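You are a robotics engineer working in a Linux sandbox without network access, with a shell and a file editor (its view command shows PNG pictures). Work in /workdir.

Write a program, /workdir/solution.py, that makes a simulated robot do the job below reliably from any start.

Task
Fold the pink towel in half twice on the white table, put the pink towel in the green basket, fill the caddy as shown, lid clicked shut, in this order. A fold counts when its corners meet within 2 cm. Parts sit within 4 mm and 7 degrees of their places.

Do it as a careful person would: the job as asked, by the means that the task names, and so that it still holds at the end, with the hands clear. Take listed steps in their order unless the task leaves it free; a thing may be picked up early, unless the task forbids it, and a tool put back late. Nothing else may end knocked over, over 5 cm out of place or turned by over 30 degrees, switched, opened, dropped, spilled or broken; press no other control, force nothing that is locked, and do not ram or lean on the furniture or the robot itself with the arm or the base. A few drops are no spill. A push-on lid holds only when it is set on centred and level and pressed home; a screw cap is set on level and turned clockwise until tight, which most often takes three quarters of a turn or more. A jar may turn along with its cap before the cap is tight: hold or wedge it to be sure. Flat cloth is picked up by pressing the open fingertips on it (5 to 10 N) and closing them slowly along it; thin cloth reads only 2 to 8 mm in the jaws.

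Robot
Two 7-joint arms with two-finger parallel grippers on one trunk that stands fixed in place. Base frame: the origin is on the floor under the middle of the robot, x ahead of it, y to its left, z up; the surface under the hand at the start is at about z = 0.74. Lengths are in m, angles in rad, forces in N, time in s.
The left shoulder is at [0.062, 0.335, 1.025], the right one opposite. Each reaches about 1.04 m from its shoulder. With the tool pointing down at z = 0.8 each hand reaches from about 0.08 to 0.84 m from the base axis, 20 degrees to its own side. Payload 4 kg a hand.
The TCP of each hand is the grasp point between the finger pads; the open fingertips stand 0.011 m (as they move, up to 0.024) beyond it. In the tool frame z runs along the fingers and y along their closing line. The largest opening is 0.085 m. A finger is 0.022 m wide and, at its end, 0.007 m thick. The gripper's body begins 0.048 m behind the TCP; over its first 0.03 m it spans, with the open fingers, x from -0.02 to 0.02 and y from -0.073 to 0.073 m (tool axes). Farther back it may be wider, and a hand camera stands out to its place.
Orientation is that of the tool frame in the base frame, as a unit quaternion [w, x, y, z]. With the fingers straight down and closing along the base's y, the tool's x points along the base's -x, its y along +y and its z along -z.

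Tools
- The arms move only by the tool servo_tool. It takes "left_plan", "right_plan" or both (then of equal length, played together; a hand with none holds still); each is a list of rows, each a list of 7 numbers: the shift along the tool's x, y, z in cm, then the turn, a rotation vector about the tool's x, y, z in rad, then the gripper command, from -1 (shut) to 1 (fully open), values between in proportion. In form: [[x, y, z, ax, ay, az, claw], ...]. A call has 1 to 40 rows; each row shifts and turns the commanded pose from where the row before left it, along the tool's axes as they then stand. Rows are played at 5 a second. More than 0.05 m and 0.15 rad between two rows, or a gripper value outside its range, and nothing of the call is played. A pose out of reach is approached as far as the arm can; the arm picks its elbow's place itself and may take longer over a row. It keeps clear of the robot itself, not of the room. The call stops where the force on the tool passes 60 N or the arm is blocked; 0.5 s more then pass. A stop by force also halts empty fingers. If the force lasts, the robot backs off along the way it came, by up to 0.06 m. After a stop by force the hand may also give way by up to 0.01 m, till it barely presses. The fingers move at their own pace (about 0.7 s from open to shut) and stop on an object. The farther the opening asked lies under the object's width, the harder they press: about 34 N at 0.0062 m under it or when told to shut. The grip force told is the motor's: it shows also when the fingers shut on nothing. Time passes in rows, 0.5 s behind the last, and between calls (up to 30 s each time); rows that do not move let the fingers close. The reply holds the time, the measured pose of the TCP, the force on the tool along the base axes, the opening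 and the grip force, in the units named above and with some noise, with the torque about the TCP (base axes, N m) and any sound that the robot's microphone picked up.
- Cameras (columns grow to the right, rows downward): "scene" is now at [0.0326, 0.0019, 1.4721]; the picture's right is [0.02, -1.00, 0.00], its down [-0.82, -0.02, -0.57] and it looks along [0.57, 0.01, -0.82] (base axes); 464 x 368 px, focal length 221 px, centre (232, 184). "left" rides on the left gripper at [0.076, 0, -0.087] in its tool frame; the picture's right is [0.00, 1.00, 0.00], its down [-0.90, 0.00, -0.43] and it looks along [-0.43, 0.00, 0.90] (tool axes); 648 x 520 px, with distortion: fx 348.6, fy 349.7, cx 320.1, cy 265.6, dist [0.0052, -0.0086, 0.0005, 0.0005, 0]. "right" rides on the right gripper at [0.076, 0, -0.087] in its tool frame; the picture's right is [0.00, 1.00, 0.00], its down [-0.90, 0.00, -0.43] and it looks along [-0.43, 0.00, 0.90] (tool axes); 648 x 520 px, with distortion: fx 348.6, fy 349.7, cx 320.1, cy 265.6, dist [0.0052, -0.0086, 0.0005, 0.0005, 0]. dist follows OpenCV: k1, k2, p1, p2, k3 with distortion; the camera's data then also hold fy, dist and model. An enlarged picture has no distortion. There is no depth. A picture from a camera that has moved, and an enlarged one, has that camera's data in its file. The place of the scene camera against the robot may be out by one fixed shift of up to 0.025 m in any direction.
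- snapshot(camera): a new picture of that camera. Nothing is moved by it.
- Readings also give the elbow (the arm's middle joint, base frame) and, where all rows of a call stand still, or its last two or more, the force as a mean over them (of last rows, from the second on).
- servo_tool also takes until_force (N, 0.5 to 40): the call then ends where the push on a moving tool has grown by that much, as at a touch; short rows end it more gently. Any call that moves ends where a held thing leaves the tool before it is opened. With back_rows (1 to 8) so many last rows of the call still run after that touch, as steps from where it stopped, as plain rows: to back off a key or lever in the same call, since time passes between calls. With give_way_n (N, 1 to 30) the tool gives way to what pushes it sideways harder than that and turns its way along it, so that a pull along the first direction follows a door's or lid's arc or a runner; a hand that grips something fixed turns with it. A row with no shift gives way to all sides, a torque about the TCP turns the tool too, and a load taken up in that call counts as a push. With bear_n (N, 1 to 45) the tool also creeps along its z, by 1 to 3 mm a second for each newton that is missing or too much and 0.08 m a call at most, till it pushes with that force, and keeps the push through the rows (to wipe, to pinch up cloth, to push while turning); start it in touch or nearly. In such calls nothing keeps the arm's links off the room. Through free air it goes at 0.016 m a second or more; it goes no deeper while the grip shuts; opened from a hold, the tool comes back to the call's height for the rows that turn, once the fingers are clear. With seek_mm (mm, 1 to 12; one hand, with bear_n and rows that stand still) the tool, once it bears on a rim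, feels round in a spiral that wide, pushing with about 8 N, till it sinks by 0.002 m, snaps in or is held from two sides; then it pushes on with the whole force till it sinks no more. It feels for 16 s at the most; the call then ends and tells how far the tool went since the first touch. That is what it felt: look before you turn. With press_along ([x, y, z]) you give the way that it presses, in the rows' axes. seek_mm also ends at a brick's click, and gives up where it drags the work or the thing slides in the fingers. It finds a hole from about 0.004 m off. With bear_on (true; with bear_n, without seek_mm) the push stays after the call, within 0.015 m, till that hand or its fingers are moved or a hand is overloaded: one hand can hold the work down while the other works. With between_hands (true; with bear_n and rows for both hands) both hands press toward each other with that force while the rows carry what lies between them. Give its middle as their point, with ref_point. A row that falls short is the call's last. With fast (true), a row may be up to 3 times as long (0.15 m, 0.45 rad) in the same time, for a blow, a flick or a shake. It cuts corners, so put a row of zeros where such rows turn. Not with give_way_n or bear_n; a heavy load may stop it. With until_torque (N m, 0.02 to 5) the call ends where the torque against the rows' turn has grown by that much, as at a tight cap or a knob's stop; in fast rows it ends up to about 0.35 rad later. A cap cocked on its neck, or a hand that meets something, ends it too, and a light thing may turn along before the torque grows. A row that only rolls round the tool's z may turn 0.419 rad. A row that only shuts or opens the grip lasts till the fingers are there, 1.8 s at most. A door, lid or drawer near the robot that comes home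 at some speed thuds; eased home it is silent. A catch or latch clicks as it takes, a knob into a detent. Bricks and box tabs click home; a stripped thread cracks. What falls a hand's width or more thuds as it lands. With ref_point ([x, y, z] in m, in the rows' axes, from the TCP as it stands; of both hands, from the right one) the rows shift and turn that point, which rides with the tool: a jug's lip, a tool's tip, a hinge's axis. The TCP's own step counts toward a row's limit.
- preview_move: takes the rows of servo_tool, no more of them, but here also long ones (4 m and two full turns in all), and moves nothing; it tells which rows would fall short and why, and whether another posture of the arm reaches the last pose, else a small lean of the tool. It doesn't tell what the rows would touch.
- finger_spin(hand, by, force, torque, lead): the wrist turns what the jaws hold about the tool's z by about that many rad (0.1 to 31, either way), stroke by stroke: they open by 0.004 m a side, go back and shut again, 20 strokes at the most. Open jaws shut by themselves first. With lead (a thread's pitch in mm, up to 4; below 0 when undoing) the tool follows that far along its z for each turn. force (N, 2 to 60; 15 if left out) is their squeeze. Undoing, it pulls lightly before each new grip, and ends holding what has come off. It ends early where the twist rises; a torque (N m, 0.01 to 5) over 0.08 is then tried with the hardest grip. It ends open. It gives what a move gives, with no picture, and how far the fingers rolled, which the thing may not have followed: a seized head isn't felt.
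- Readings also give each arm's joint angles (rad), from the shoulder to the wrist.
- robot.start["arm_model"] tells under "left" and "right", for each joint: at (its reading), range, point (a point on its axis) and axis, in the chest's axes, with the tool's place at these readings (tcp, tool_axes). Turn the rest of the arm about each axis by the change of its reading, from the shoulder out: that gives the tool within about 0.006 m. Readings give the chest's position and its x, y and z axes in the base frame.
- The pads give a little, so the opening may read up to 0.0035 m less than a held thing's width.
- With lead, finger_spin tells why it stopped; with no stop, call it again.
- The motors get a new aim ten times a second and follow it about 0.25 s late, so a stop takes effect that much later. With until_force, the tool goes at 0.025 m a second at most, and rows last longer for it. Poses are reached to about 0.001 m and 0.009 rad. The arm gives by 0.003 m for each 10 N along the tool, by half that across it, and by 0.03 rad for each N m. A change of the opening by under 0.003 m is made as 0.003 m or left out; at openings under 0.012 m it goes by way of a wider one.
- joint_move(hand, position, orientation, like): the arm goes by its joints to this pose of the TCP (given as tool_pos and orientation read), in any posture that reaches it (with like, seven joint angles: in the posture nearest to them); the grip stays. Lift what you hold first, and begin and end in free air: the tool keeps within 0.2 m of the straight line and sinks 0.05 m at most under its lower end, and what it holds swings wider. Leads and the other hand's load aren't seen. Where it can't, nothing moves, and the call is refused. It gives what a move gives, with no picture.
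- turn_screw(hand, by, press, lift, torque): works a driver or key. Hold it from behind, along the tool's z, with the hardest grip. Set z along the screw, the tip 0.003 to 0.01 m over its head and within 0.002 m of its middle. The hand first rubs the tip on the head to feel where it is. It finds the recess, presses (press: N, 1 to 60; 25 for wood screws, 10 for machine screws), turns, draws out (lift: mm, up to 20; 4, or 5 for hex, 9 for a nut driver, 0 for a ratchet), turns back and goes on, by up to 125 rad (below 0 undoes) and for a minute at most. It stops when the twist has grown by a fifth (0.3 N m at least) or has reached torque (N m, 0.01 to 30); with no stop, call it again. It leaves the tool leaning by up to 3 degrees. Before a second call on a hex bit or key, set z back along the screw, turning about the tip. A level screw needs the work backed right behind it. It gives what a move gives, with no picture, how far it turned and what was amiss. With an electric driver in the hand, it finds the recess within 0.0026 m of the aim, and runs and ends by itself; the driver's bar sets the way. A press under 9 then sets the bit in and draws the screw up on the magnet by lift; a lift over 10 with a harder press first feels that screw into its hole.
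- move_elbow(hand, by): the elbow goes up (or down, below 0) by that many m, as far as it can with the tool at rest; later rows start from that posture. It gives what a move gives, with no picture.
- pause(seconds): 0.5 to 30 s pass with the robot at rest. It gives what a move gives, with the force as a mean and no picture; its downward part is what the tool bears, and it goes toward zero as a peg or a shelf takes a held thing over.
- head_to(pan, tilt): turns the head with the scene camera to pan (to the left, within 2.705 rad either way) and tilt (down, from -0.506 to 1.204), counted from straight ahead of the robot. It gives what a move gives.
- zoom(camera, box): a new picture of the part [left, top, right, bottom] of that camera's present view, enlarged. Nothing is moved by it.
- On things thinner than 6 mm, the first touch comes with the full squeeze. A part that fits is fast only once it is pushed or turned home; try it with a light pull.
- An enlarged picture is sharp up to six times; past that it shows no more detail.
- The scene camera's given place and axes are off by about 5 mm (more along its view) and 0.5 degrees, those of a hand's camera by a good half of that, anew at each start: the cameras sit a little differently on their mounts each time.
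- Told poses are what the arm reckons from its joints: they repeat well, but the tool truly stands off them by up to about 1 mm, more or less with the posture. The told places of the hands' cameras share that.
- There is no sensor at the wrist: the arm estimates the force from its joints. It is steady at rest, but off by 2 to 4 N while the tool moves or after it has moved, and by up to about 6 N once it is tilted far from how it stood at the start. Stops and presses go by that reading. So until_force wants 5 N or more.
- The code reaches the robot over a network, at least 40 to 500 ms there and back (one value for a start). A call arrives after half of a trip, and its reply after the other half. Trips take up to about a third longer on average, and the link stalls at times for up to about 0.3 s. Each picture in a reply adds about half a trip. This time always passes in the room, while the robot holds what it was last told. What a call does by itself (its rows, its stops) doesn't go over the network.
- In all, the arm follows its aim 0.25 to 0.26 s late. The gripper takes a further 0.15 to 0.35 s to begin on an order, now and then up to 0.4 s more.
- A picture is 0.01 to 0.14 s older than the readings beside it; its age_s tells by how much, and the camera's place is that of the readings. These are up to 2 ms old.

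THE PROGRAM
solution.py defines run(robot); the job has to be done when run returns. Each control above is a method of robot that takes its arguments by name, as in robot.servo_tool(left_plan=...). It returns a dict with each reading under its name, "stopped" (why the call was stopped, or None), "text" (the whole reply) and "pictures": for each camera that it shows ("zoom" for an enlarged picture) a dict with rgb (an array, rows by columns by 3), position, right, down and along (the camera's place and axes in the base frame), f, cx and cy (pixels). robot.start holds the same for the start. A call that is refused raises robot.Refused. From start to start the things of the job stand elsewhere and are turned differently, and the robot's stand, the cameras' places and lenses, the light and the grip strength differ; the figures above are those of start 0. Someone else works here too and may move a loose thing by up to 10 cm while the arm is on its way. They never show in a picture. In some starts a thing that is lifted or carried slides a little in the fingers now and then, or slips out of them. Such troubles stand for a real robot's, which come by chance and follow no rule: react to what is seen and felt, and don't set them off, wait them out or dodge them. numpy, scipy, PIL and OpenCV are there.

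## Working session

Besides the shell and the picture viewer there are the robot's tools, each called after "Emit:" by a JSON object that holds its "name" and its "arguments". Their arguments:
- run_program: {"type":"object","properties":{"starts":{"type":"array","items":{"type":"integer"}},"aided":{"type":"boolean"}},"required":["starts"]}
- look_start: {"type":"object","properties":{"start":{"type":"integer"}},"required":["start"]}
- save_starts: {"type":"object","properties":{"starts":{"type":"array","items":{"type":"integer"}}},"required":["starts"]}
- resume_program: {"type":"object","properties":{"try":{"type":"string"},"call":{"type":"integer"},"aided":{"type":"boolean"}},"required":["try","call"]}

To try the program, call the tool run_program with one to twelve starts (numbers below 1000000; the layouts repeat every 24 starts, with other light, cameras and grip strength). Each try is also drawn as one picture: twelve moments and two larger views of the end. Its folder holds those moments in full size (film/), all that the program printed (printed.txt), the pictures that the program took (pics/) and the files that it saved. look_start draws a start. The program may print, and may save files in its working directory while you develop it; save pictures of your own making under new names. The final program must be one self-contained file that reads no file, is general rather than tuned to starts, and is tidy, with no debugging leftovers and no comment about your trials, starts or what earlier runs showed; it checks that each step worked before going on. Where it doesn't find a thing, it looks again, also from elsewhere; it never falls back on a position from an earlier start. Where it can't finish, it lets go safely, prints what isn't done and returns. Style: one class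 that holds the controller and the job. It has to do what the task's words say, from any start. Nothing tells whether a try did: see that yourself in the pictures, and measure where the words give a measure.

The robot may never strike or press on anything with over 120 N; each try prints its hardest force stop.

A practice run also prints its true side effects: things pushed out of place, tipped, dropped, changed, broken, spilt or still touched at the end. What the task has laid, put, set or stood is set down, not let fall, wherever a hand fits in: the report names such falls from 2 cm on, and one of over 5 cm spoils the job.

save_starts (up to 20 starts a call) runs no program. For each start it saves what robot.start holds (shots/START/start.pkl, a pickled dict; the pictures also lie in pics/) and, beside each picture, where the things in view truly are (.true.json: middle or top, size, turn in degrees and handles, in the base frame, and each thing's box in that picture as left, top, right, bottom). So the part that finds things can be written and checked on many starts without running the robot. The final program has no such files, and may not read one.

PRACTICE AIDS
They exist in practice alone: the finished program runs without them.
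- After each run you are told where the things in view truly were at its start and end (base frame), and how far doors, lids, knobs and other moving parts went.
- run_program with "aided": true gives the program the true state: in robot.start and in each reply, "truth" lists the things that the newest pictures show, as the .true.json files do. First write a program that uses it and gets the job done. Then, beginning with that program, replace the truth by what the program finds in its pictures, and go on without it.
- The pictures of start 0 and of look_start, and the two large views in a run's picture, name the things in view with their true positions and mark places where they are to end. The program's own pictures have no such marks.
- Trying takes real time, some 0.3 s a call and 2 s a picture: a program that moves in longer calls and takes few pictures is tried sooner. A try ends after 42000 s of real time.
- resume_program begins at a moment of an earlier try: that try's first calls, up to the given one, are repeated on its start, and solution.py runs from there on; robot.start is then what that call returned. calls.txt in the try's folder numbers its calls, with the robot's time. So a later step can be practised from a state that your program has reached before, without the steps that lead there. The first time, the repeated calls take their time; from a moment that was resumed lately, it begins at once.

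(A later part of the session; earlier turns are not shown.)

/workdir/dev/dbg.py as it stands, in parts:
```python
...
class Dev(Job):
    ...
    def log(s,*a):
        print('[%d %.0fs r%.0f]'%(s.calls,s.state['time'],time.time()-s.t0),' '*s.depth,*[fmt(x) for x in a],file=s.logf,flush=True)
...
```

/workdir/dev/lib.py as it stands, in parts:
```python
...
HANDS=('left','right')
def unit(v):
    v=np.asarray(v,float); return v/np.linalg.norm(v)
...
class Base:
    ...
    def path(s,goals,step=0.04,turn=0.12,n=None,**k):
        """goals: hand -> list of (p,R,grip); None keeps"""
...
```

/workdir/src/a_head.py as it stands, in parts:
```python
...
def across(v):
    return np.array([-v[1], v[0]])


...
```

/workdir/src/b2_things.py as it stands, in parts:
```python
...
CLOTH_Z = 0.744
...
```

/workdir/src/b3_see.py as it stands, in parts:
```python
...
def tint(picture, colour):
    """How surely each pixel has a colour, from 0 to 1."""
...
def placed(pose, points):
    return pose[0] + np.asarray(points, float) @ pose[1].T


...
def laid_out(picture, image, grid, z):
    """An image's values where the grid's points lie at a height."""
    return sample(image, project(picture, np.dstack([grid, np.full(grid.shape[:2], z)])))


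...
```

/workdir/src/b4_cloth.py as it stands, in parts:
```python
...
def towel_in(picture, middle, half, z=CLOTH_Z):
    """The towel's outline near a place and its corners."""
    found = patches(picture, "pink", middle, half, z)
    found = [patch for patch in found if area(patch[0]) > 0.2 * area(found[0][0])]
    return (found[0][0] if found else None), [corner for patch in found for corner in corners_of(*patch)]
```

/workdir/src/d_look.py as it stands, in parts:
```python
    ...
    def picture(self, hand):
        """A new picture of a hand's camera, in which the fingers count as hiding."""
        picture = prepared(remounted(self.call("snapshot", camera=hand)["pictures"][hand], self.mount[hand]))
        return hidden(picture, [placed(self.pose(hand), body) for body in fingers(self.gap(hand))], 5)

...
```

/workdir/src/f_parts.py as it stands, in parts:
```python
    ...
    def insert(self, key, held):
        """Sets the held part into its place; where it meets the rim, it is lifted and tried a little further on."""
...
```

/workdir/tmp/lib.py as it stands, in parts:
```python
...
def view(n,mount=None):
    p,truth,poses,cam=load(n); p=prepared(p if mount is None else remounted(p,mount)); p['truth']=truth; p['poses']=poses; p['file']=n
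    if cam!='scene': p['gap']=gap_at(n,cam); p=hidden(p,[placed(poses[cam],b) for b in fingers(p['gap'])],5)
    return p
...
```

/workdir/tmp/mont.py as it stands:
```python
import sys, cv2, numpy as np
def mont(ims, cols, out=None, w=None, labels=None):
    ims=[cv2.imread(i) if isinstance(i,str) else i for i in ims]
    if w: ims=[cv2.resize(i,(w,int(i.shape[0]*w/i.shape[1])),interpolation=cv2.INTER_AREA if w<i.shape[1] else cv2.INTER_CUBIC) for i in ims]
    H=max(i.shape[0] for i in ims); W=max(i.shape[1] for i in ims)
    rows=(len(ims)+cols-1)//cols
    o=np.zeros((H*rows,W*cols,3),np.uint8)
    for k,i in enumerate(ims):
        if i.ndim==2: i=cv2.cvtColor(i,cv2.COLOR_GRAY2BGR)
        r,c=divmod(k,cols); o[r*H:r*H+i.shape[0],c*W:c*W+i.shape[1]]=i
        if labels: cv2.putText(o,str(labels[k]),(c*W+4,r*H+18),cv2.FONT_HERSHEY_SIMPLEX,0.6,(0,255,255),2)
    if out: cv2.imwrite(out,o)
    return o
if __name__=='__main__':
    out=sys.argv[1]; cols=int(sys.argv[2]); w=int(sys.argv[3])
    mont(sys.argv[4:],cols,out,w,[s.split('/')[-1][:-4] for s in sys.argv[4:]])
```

View /workdir/tmp/m.png

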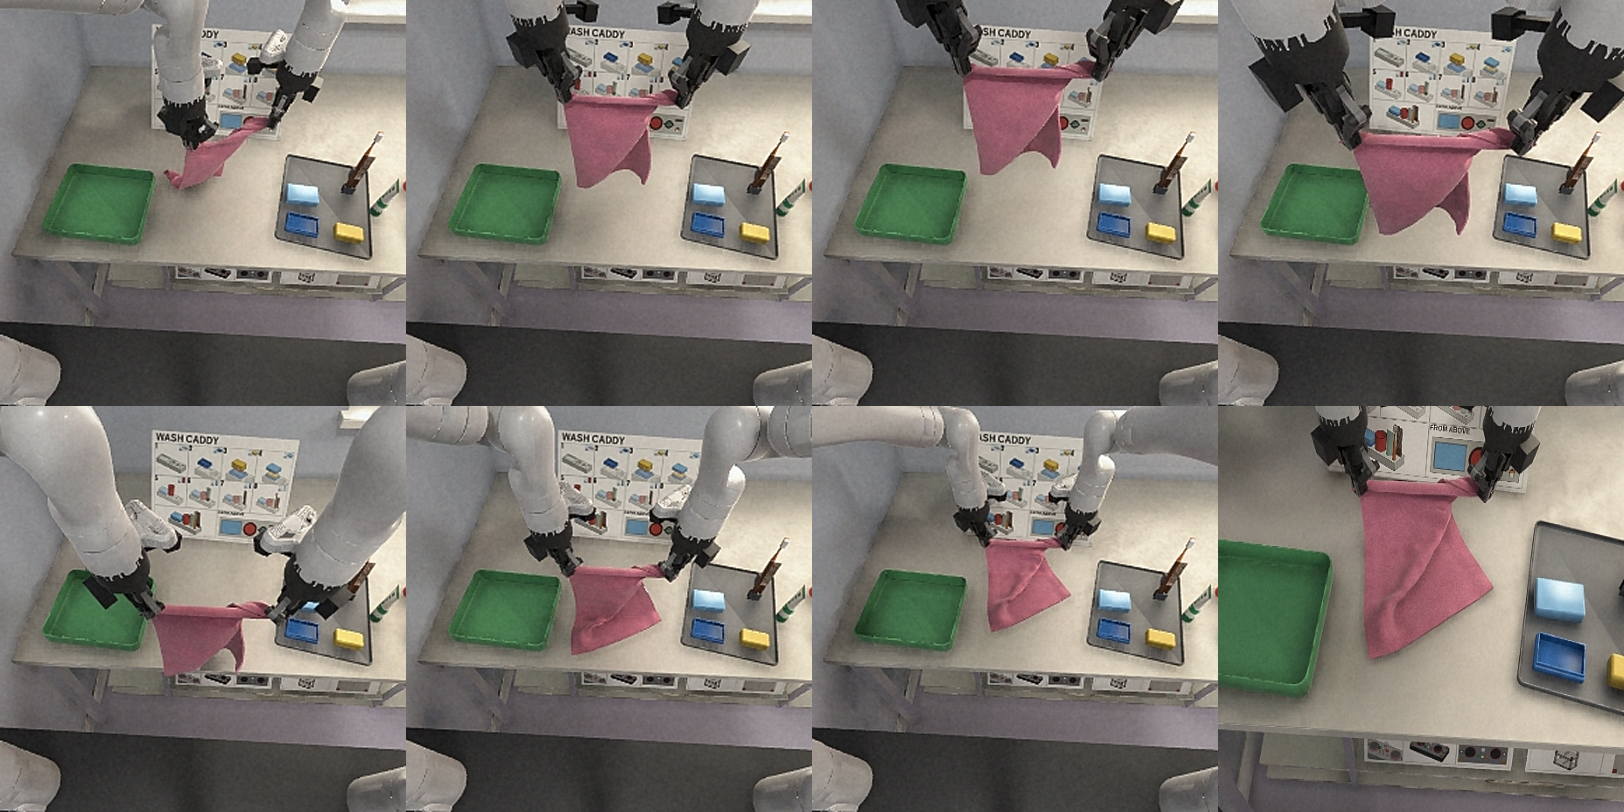

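```bash
cd /workdir; grep -v -e best_grip runs/024_start18/log.txt | cut -c1-200 | sed -n '24,60p'; python3 tmp/mont.py tmp/m.png 4 400 runs/024_start18/my/0{37,40,47,74,77,82}*.png runs/024_start9/my/*trail_tip.png | head; ls runs/024_start9/my | grep png | tr '\n' ' '
```

```text
[37 79s r188]   TOWEL [0.577 0.303 0.743] [0.478 0.378 0.746] [0.502 0.167 0.743] [0.661 0.222 0.787] open 0.36 top 0.811
[40 84s r199]     TOWEL [0.577 0.303 0.743] [0.478 0.378 0.746] [0.502 0.167 0.743] [0.661 0.222 0.787] open 0.36 top 0.811
[40 84s r199]    seen_anew left [0.5086 0.1598] -> <tip=[0.5053 0.1681] inward=[-0.4964 0.8681] angle=0.5144 flaw=0.004822>
[42 88s r219]    > servo_tool stopped in row 4 (left hand): the force on the tool changed by as much as was asked; the commanded pose now li
[43 91s r251]    gather (0) ([0.5016 0.1887 0.7758])
[43 91s r251]    let_go left
[47 95s r278]     TOWEL [0.577 0.303 0.743] [0.478 0.378 0.746] [0.497 0.164 0.75] [0.665 0.222 0.78] open 0.38 top 0.804
[47 95s r278]    seen_anew left [0.5053 0.1681] -> <tip=[0.4959 0.1697] inward=[-0.413 0.9107] angle=0.8445 flaw=0.000819>
[49 100s r305]    > servo_tool stopped in row 8 (left hand): the force on the tool changed by as much as was asked; the commanded pose now li
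[50 109s r400]    gather (0.0044) ([0.4844 0.192 0.7489])
[50 109s r400]   take_corners {left:<tip=[0.4959 0.1697] inward=[-0.413 0.9107] angle=0.8445 flaw=0.000819>} gaps (0.0044) ([0.4844 0.192 0.7489])
[51 117s r453]   carry (0.0036) ([0.4933 0.5245 1.189])
[51 117s r453]  move_caddy
[51 117s r453]   pick caddy
[55 124s r492]     TOWEL [0.458 0.508 0.807] [0.55 0.524 0.865] [0.502 0.555 1.166] [0.567 0.52 1.03] open 0.13 top 1.197
[55 124s r492]     seen caddy err[-1.6 0.3 1.8] yaw0 tilt0.0/0
[59 131s r523]     TOWEL [0.461 0.507 0.807] [0.553 0.521 0.865] [0.502 0.555 1.166] [0.568 0.519 1.031] open 0.13 top 1.197
[59 131s r524]     seen caddy err[-0.6 0.5 1.7] yaw0 tilt0.0/0
[62 136s r545]     TOWEL [0.46 0.508 0.807] [0.554 0.521 0.865] [0.502 0.555 1.165] [0.568 0.519 1.031] open 0.13 top 1.197
[62 136s r545]     still_there caddy True err[-0.6 0.5 1.7] yaw0 tilt0.0/0
[62 136s r545]    close_in caddy 0 -> 3.142 [0.6275 0.2651 0.753]
[68 151s r629]   > servo_tool stopped in row 10 (right hand): the force on the tool changed by as much as was asked; the commanded pose now 
[72 162s r685]  spread_out 0.02
[73 166s r710]    carry (0.0036) ([0.5346 0.5575 0.9293])
[74 166s r712]    TOWEL [0.513 0.289 0.743] [0.608 0.32 0.743] [0.538 0.583 0.894] [0.595 0.52 0.772] open 0.44 top 0.937
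[74 166s r712]   trail_tip <tip=[0.4341 0.2983] inward=[0.6476 0.762] angle=1.77 flaw=0.0003857>
[77 173s r739]     TOWEL [0.513 0.289 0.743] [0.608 0.32 0.743] [0.536 0.582 0.893] [0.595 0.52 0.772] open 0.44 top 0.937
[77 173s r739]    seen_anew right [0.4341 0.2983] -> <tip=[0.4347 0.2822] inward=[0.6011 0.7992] angle=1.434 flaw=0.0002174>
[80 182s r783]    gather (0.0044) ([0.4455 0.2996 0.7417])
[80 182s r783]   take_corners {right:<tip=[0.4347 0.2822] inward=[0.6011 0.7992] angle=1.434 flaw=0.0002174>} gaps (0.0044) ([0.4455 0.2996 0.7417])
[81 188s r827]   carry (0.0036 0.004) ([0.6733 0.5399 0.7897] [0.6725 0.1562 0.7883])
[82 188s r830]   TOWEL [0.712 0.173 0.775] [0.633 0.209 0.744] [0.684 0.537 0.744] [0.56 0.437 0.75] open 0.35 top 0.814
[82 188s r831]  !! spread_out RuntimeError('the towel did not open into a triangle')
[82 188s r831]  let_go left right
[88 202s r875]  TOWEL [0.724 0.152 0.747] [0.624 0.188 0.744] [0.66 0.476 0.743] [0.567 0.419 0.748] open 0.42 top 0.78
[88 202s r875]  lift_anywhere A
[93 217s r948]    gather (0.0096) ([0.662 0.3086 0.7502])
004_turn_head.png 006_turn_head.png 008_find_basket.png 010_find_parts.png 012_find_parts.png 014_turn_head.png 017_lift_towel.png 020_seen_anew.png 027_locate.png 031_close_in.png 034_close_in.png 046_trail_tip.png 049_seen_anew.png 054_spread_out.png 060_seen_anew.png 069_near_corners.png 074_fold_towel.png 082_trail_tip.png 086_lift_towel.png 094_trail_tip.png 098_seen_anew.png 107_fold_towel.png 116_trail_tip.png 120_lift_towel.png 128_trail_tip.png 132_seen_anew.png 138_fold_towel.png 146_trail_tip.png 150_lift_towel.png 158_trail_tip.png 162_seen_anew.png 
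```

View /workdir/tmp/m.png

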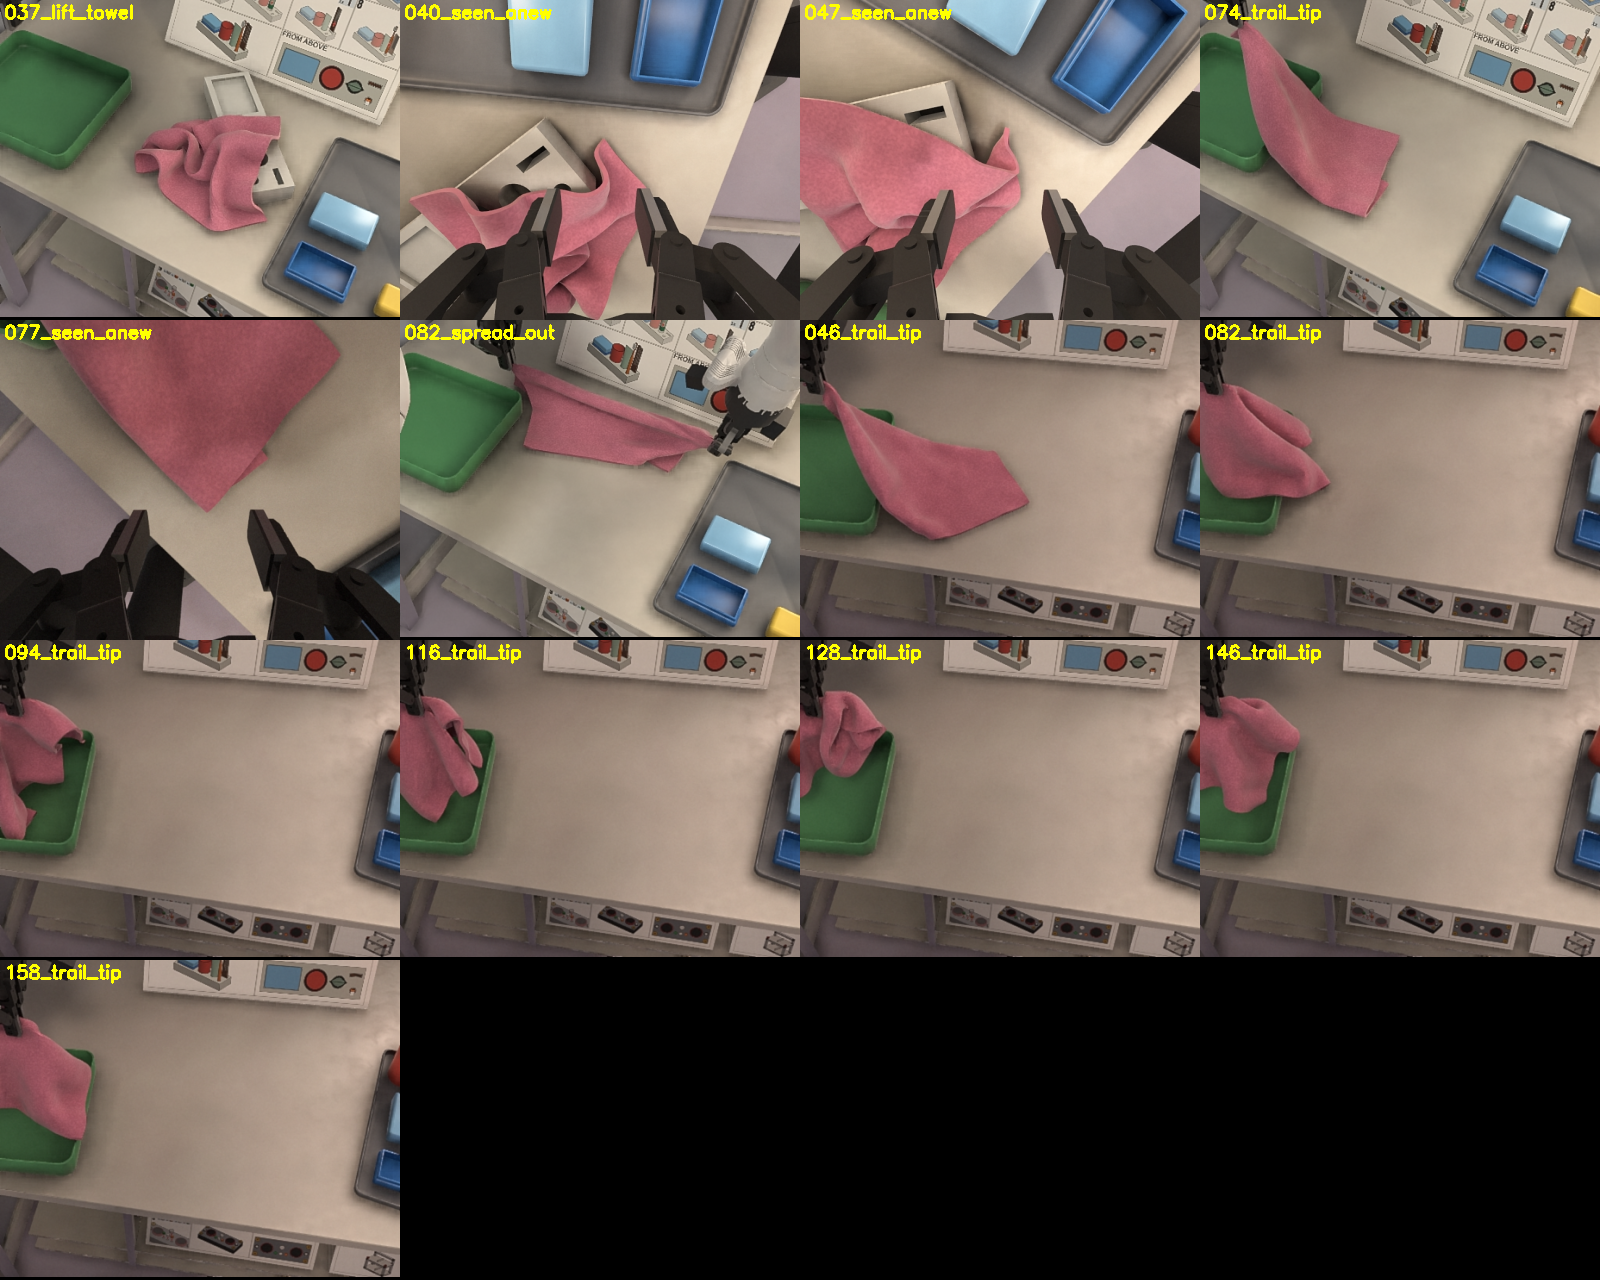

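```bash
cd /workdir && cat >> src/b4_cloth.py <<'EOF'


def crease(picture, start, end):
    """How plainly a line shows on the cloth between two places, as the edge of an upper layer does."""
    side = across(unit(end - start))
    strip = np.linspace(start, end, 30)[:, None] + np.arange(-0.02, 0.02, 0.001)[:, None] * side
    light = laid_out(picture, np.log(picture["smooth"].mean(2) + 20), strip, CLOTH_Z + 0.005)
    cloth = ndimage.minimum_filter1d(laid_out(picture, tint(picture, "pink"), strip, CLOTH_Z + 0.005), 7) > 0.5
    return np.median(np.max(cloth * ndimage.gaussian_filter(light, (1, 1.2), order=(0, 2)), 1))
EOF
cat > tmp/t11.py <<'EOF'
import sys; sys.path.insert(0,'tmp')
from lib import *
for f in sys.argv[1:]:
    p=view(f); L,R=(placed(p['poses'][h],[0,0,.024])[:2] for h in HANDS)
    out,cs=towel_in(p,(L+R)/2-[.1,0],.32); print(f)
    for c in cs:
        dl,dr=np.linalg.norm(L-c.tip),np.linalg.norm(R-c.tip); far=L if dl>dr else R
        print('  ',c.tip,'ang %.0f flaw %.2f dl %.3f dr %.3f'%(math.degrees(c.angle),c.flaw*1000,dl,dr),'crease %.4f'%crease(p,c.tip+0.35*(far-c.tip),c.tip+0.65*(far-c.tip)))
EOF
python3 tmp/t11.py runs/024_start0/my/083*png runs/024_start9/my/054*png runs/024_start23/my/038*png runs/024_start18/my/037*png runs/024_start18/my/074*png runs/024_start9/my/046*png runs/024_start0/my/075*png; grep -v -e best_grip -e TOWEL runs/024_start9/log.txt | cut -c1-200 | sed -n '8,32p'
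```

```text
runs/024_start0/my/083_spread_out.png
   [ 0.4919 -0.0209] ang 93 flaw 0.36 dl 0.272 dr 0.190 crease 0.0044
   [ 0.7156 -0.166 ] ang 62 flaw 0.82 dl 0.391 dr 0.089 crease 0.0060
   [0.7074 0.2283] ang 107 flaw 2.14 dl 0.081 dr 0.391 crease 0.0057
   [0.493  0.0968] ang 94 flaw 0.29 dl 0.179 dr 0.285 crease 0.0214
runs/024_start9/my/054_spread_out.png
   [0.4911 0.1248] ang 92 flaw 0.19 dl 0.216 dr 0.294 crease 0.0262
   [0.5008 0.0167] ang 94 flaw 0.21 dl 0.293 dr 0.206 crease 0.0027
   [ 0.7202 -0.138 ] ang 52 flaw 0.96 dl 0.410 dr 0.067 crease 0.0052
   [0.7201 0.2815] ang 47 flaw 0.54 dl 0.068 dr 0.406 crease 0.0052
runs/024_start23/my/038_lift_towel.png
   [0.3909 0.0012] ang 72 flaw 1.29 dl 0.496 dr 0.331 crease 0.0002
   [0.511  0.2143] ang 83 flaw 2.29 dl 0.315 dr 0.560 crease 0.0000
   [0.3576 0.2364] ang 76 flaw 1.98 dl 0.261 dr 0.567 crease 0.0000
runs/024_start18/my/037_lift_towel.png
   [0.4486 0.2224] ang 130 flaw 0.36 dl 0.286 dr 0.557 crease 0.0000
   [0.5085 0.1605] ang 77 flaw 0.76 dl 0.363 dr 0.507 crease 0.0000
   [0.4824 0.38  ] ang 87 flaw 0.73 dl 0.158 dr 0.718 crease 0.0000
runs/024_start18/my/074_trail_tip.png
   [0.4469 0.2881] ang 101 flaw 0.39 dl 0.283 dr 0.621 crease 0.0000
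   [0.619  0.3192] ang 92 flaw 0.37 dl 0.253 dr 0.692 crease 0.0000
runs/024_start9/my/046_trail_tip.png
   [ 0.5009 -0.0294] ang 93 flaw 0.26 dl 0.311 dr 0.324 crease 0.0000
   [0.5917 0.0342] ang 125 flaw 0.51 dl 0.258 dr 0.421 crease 0.0000
runs/024_start0/my/075_trail_tip.png
   [ 0.5201 -0.0649] ang 88 flaw 0.37 dl 0.312 dr 0.300 crease 0.0069
   [ 0.5851 -0.0073] ang 133 flaw 0.40 dl 0.271 dr 0.382 crease 0.0000
[20 44s r96]    seen_anew left [0.4623 -0.1633] -> <tip=[0.466 -0.1528] inward=[0.1391 0.9903] angle=1.455 flaw=0.0001462>
[23 58s r175]    gather (0.0068) ([0.4687 -0.1331 0.7427])
[23 58s r175]   take_corners {left:<tip=[0.466 -0.1528] inward=[0.1391 0.9903] angle=1.455 flaw=0.0001462>} gaps (0.0068) ([0.4687 -0.1331 0.7427])
[24 65s r228]   carry (0.0065) ([0.4794 0.2529 1.188])
[24 65s r228]  move_caddy
[24 65s r228]   pick caddy
[27 71s r259]     seen caddy err[3.2 -0.4 1] yaw0 tilt0.0/0
[31 78s r297]     seen caddy err[2.2 -1.2 1.2] yaw0 tilt0.0/0
[34 82s r320]     still_there caddy True err[2.2 -1.2 1.2] yaw0 tilt0.0/0
[34 82s r320]    close_in caddy 0 -> 3.142 [0.6433 -0.0772 0.7518]
[40 97s r410]   > servo_tool stopped in row 11 (right hand): the force on the tool changed by as much as was asked; the commanded pose now 
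[44 110s r478]  spread_out 0.02
[45 116s r506]    carry (0.0065) ([0.5159 0.2812 0.9305])
[46 116s r508]   trail_tip <tip=[0.5045 -0.0196] inward=[0.1514 0.9885] angle=1.589 flaw=0.0003097>
[49 121s r538]    seen_anew right [0.5045 -0.0196] -> <tip=[0.5029 -0.0239] inward=[0.1696 0.9855] angle=1.568 flaw=0.000206>
[52 130s r592]    gather (0.0044) ([0.5067 -0.0031 0.742])
[52 130s r592]   take_corners {right:<tip=[0.5029 -0.0239] inward=[0.1696 0.9855] angle=1.568 flaw=0.000206>} gaps (0.0044) ([0.5067 -0.0031 0.742])
[53 136s r637]   carry (0.0065 0.0041) ([0.6533 0.2671 0.7888] [0.6554 -0.1196 0.7872])
[54 136s r639]   let_go left
[60 145s r695]    seen_anew left [0.5045 0.0271] -> <tip=[0.4992 0.0201] inward=[0.9894 0.1451] angle=1.587 flaw=0.0001655>
[63 154s r747]    gather (0.0041) ([0.5203 0.0221 0.7416])
[63 154s r747]   take_corners {left:<tip=[0.4992 0.0201] inward=[0.9894 0.1451] angle=1.587 flaw=0.0001655>} gaps (0.0041) ([0.5203 0.0221 0.7416])
[63 154s r747]   hang_and_lay 0.215
[64 162s r807]    carry (0.0041 0.0041) ([0.6795 0.1384 0.8336] [0.6804 -0.0722 0.8363])
[65 163s r817]   carry (0.0041 0.0041) ([0.6955 0.1387 0.7906] [0.695 -0.0749 0.7897])
```

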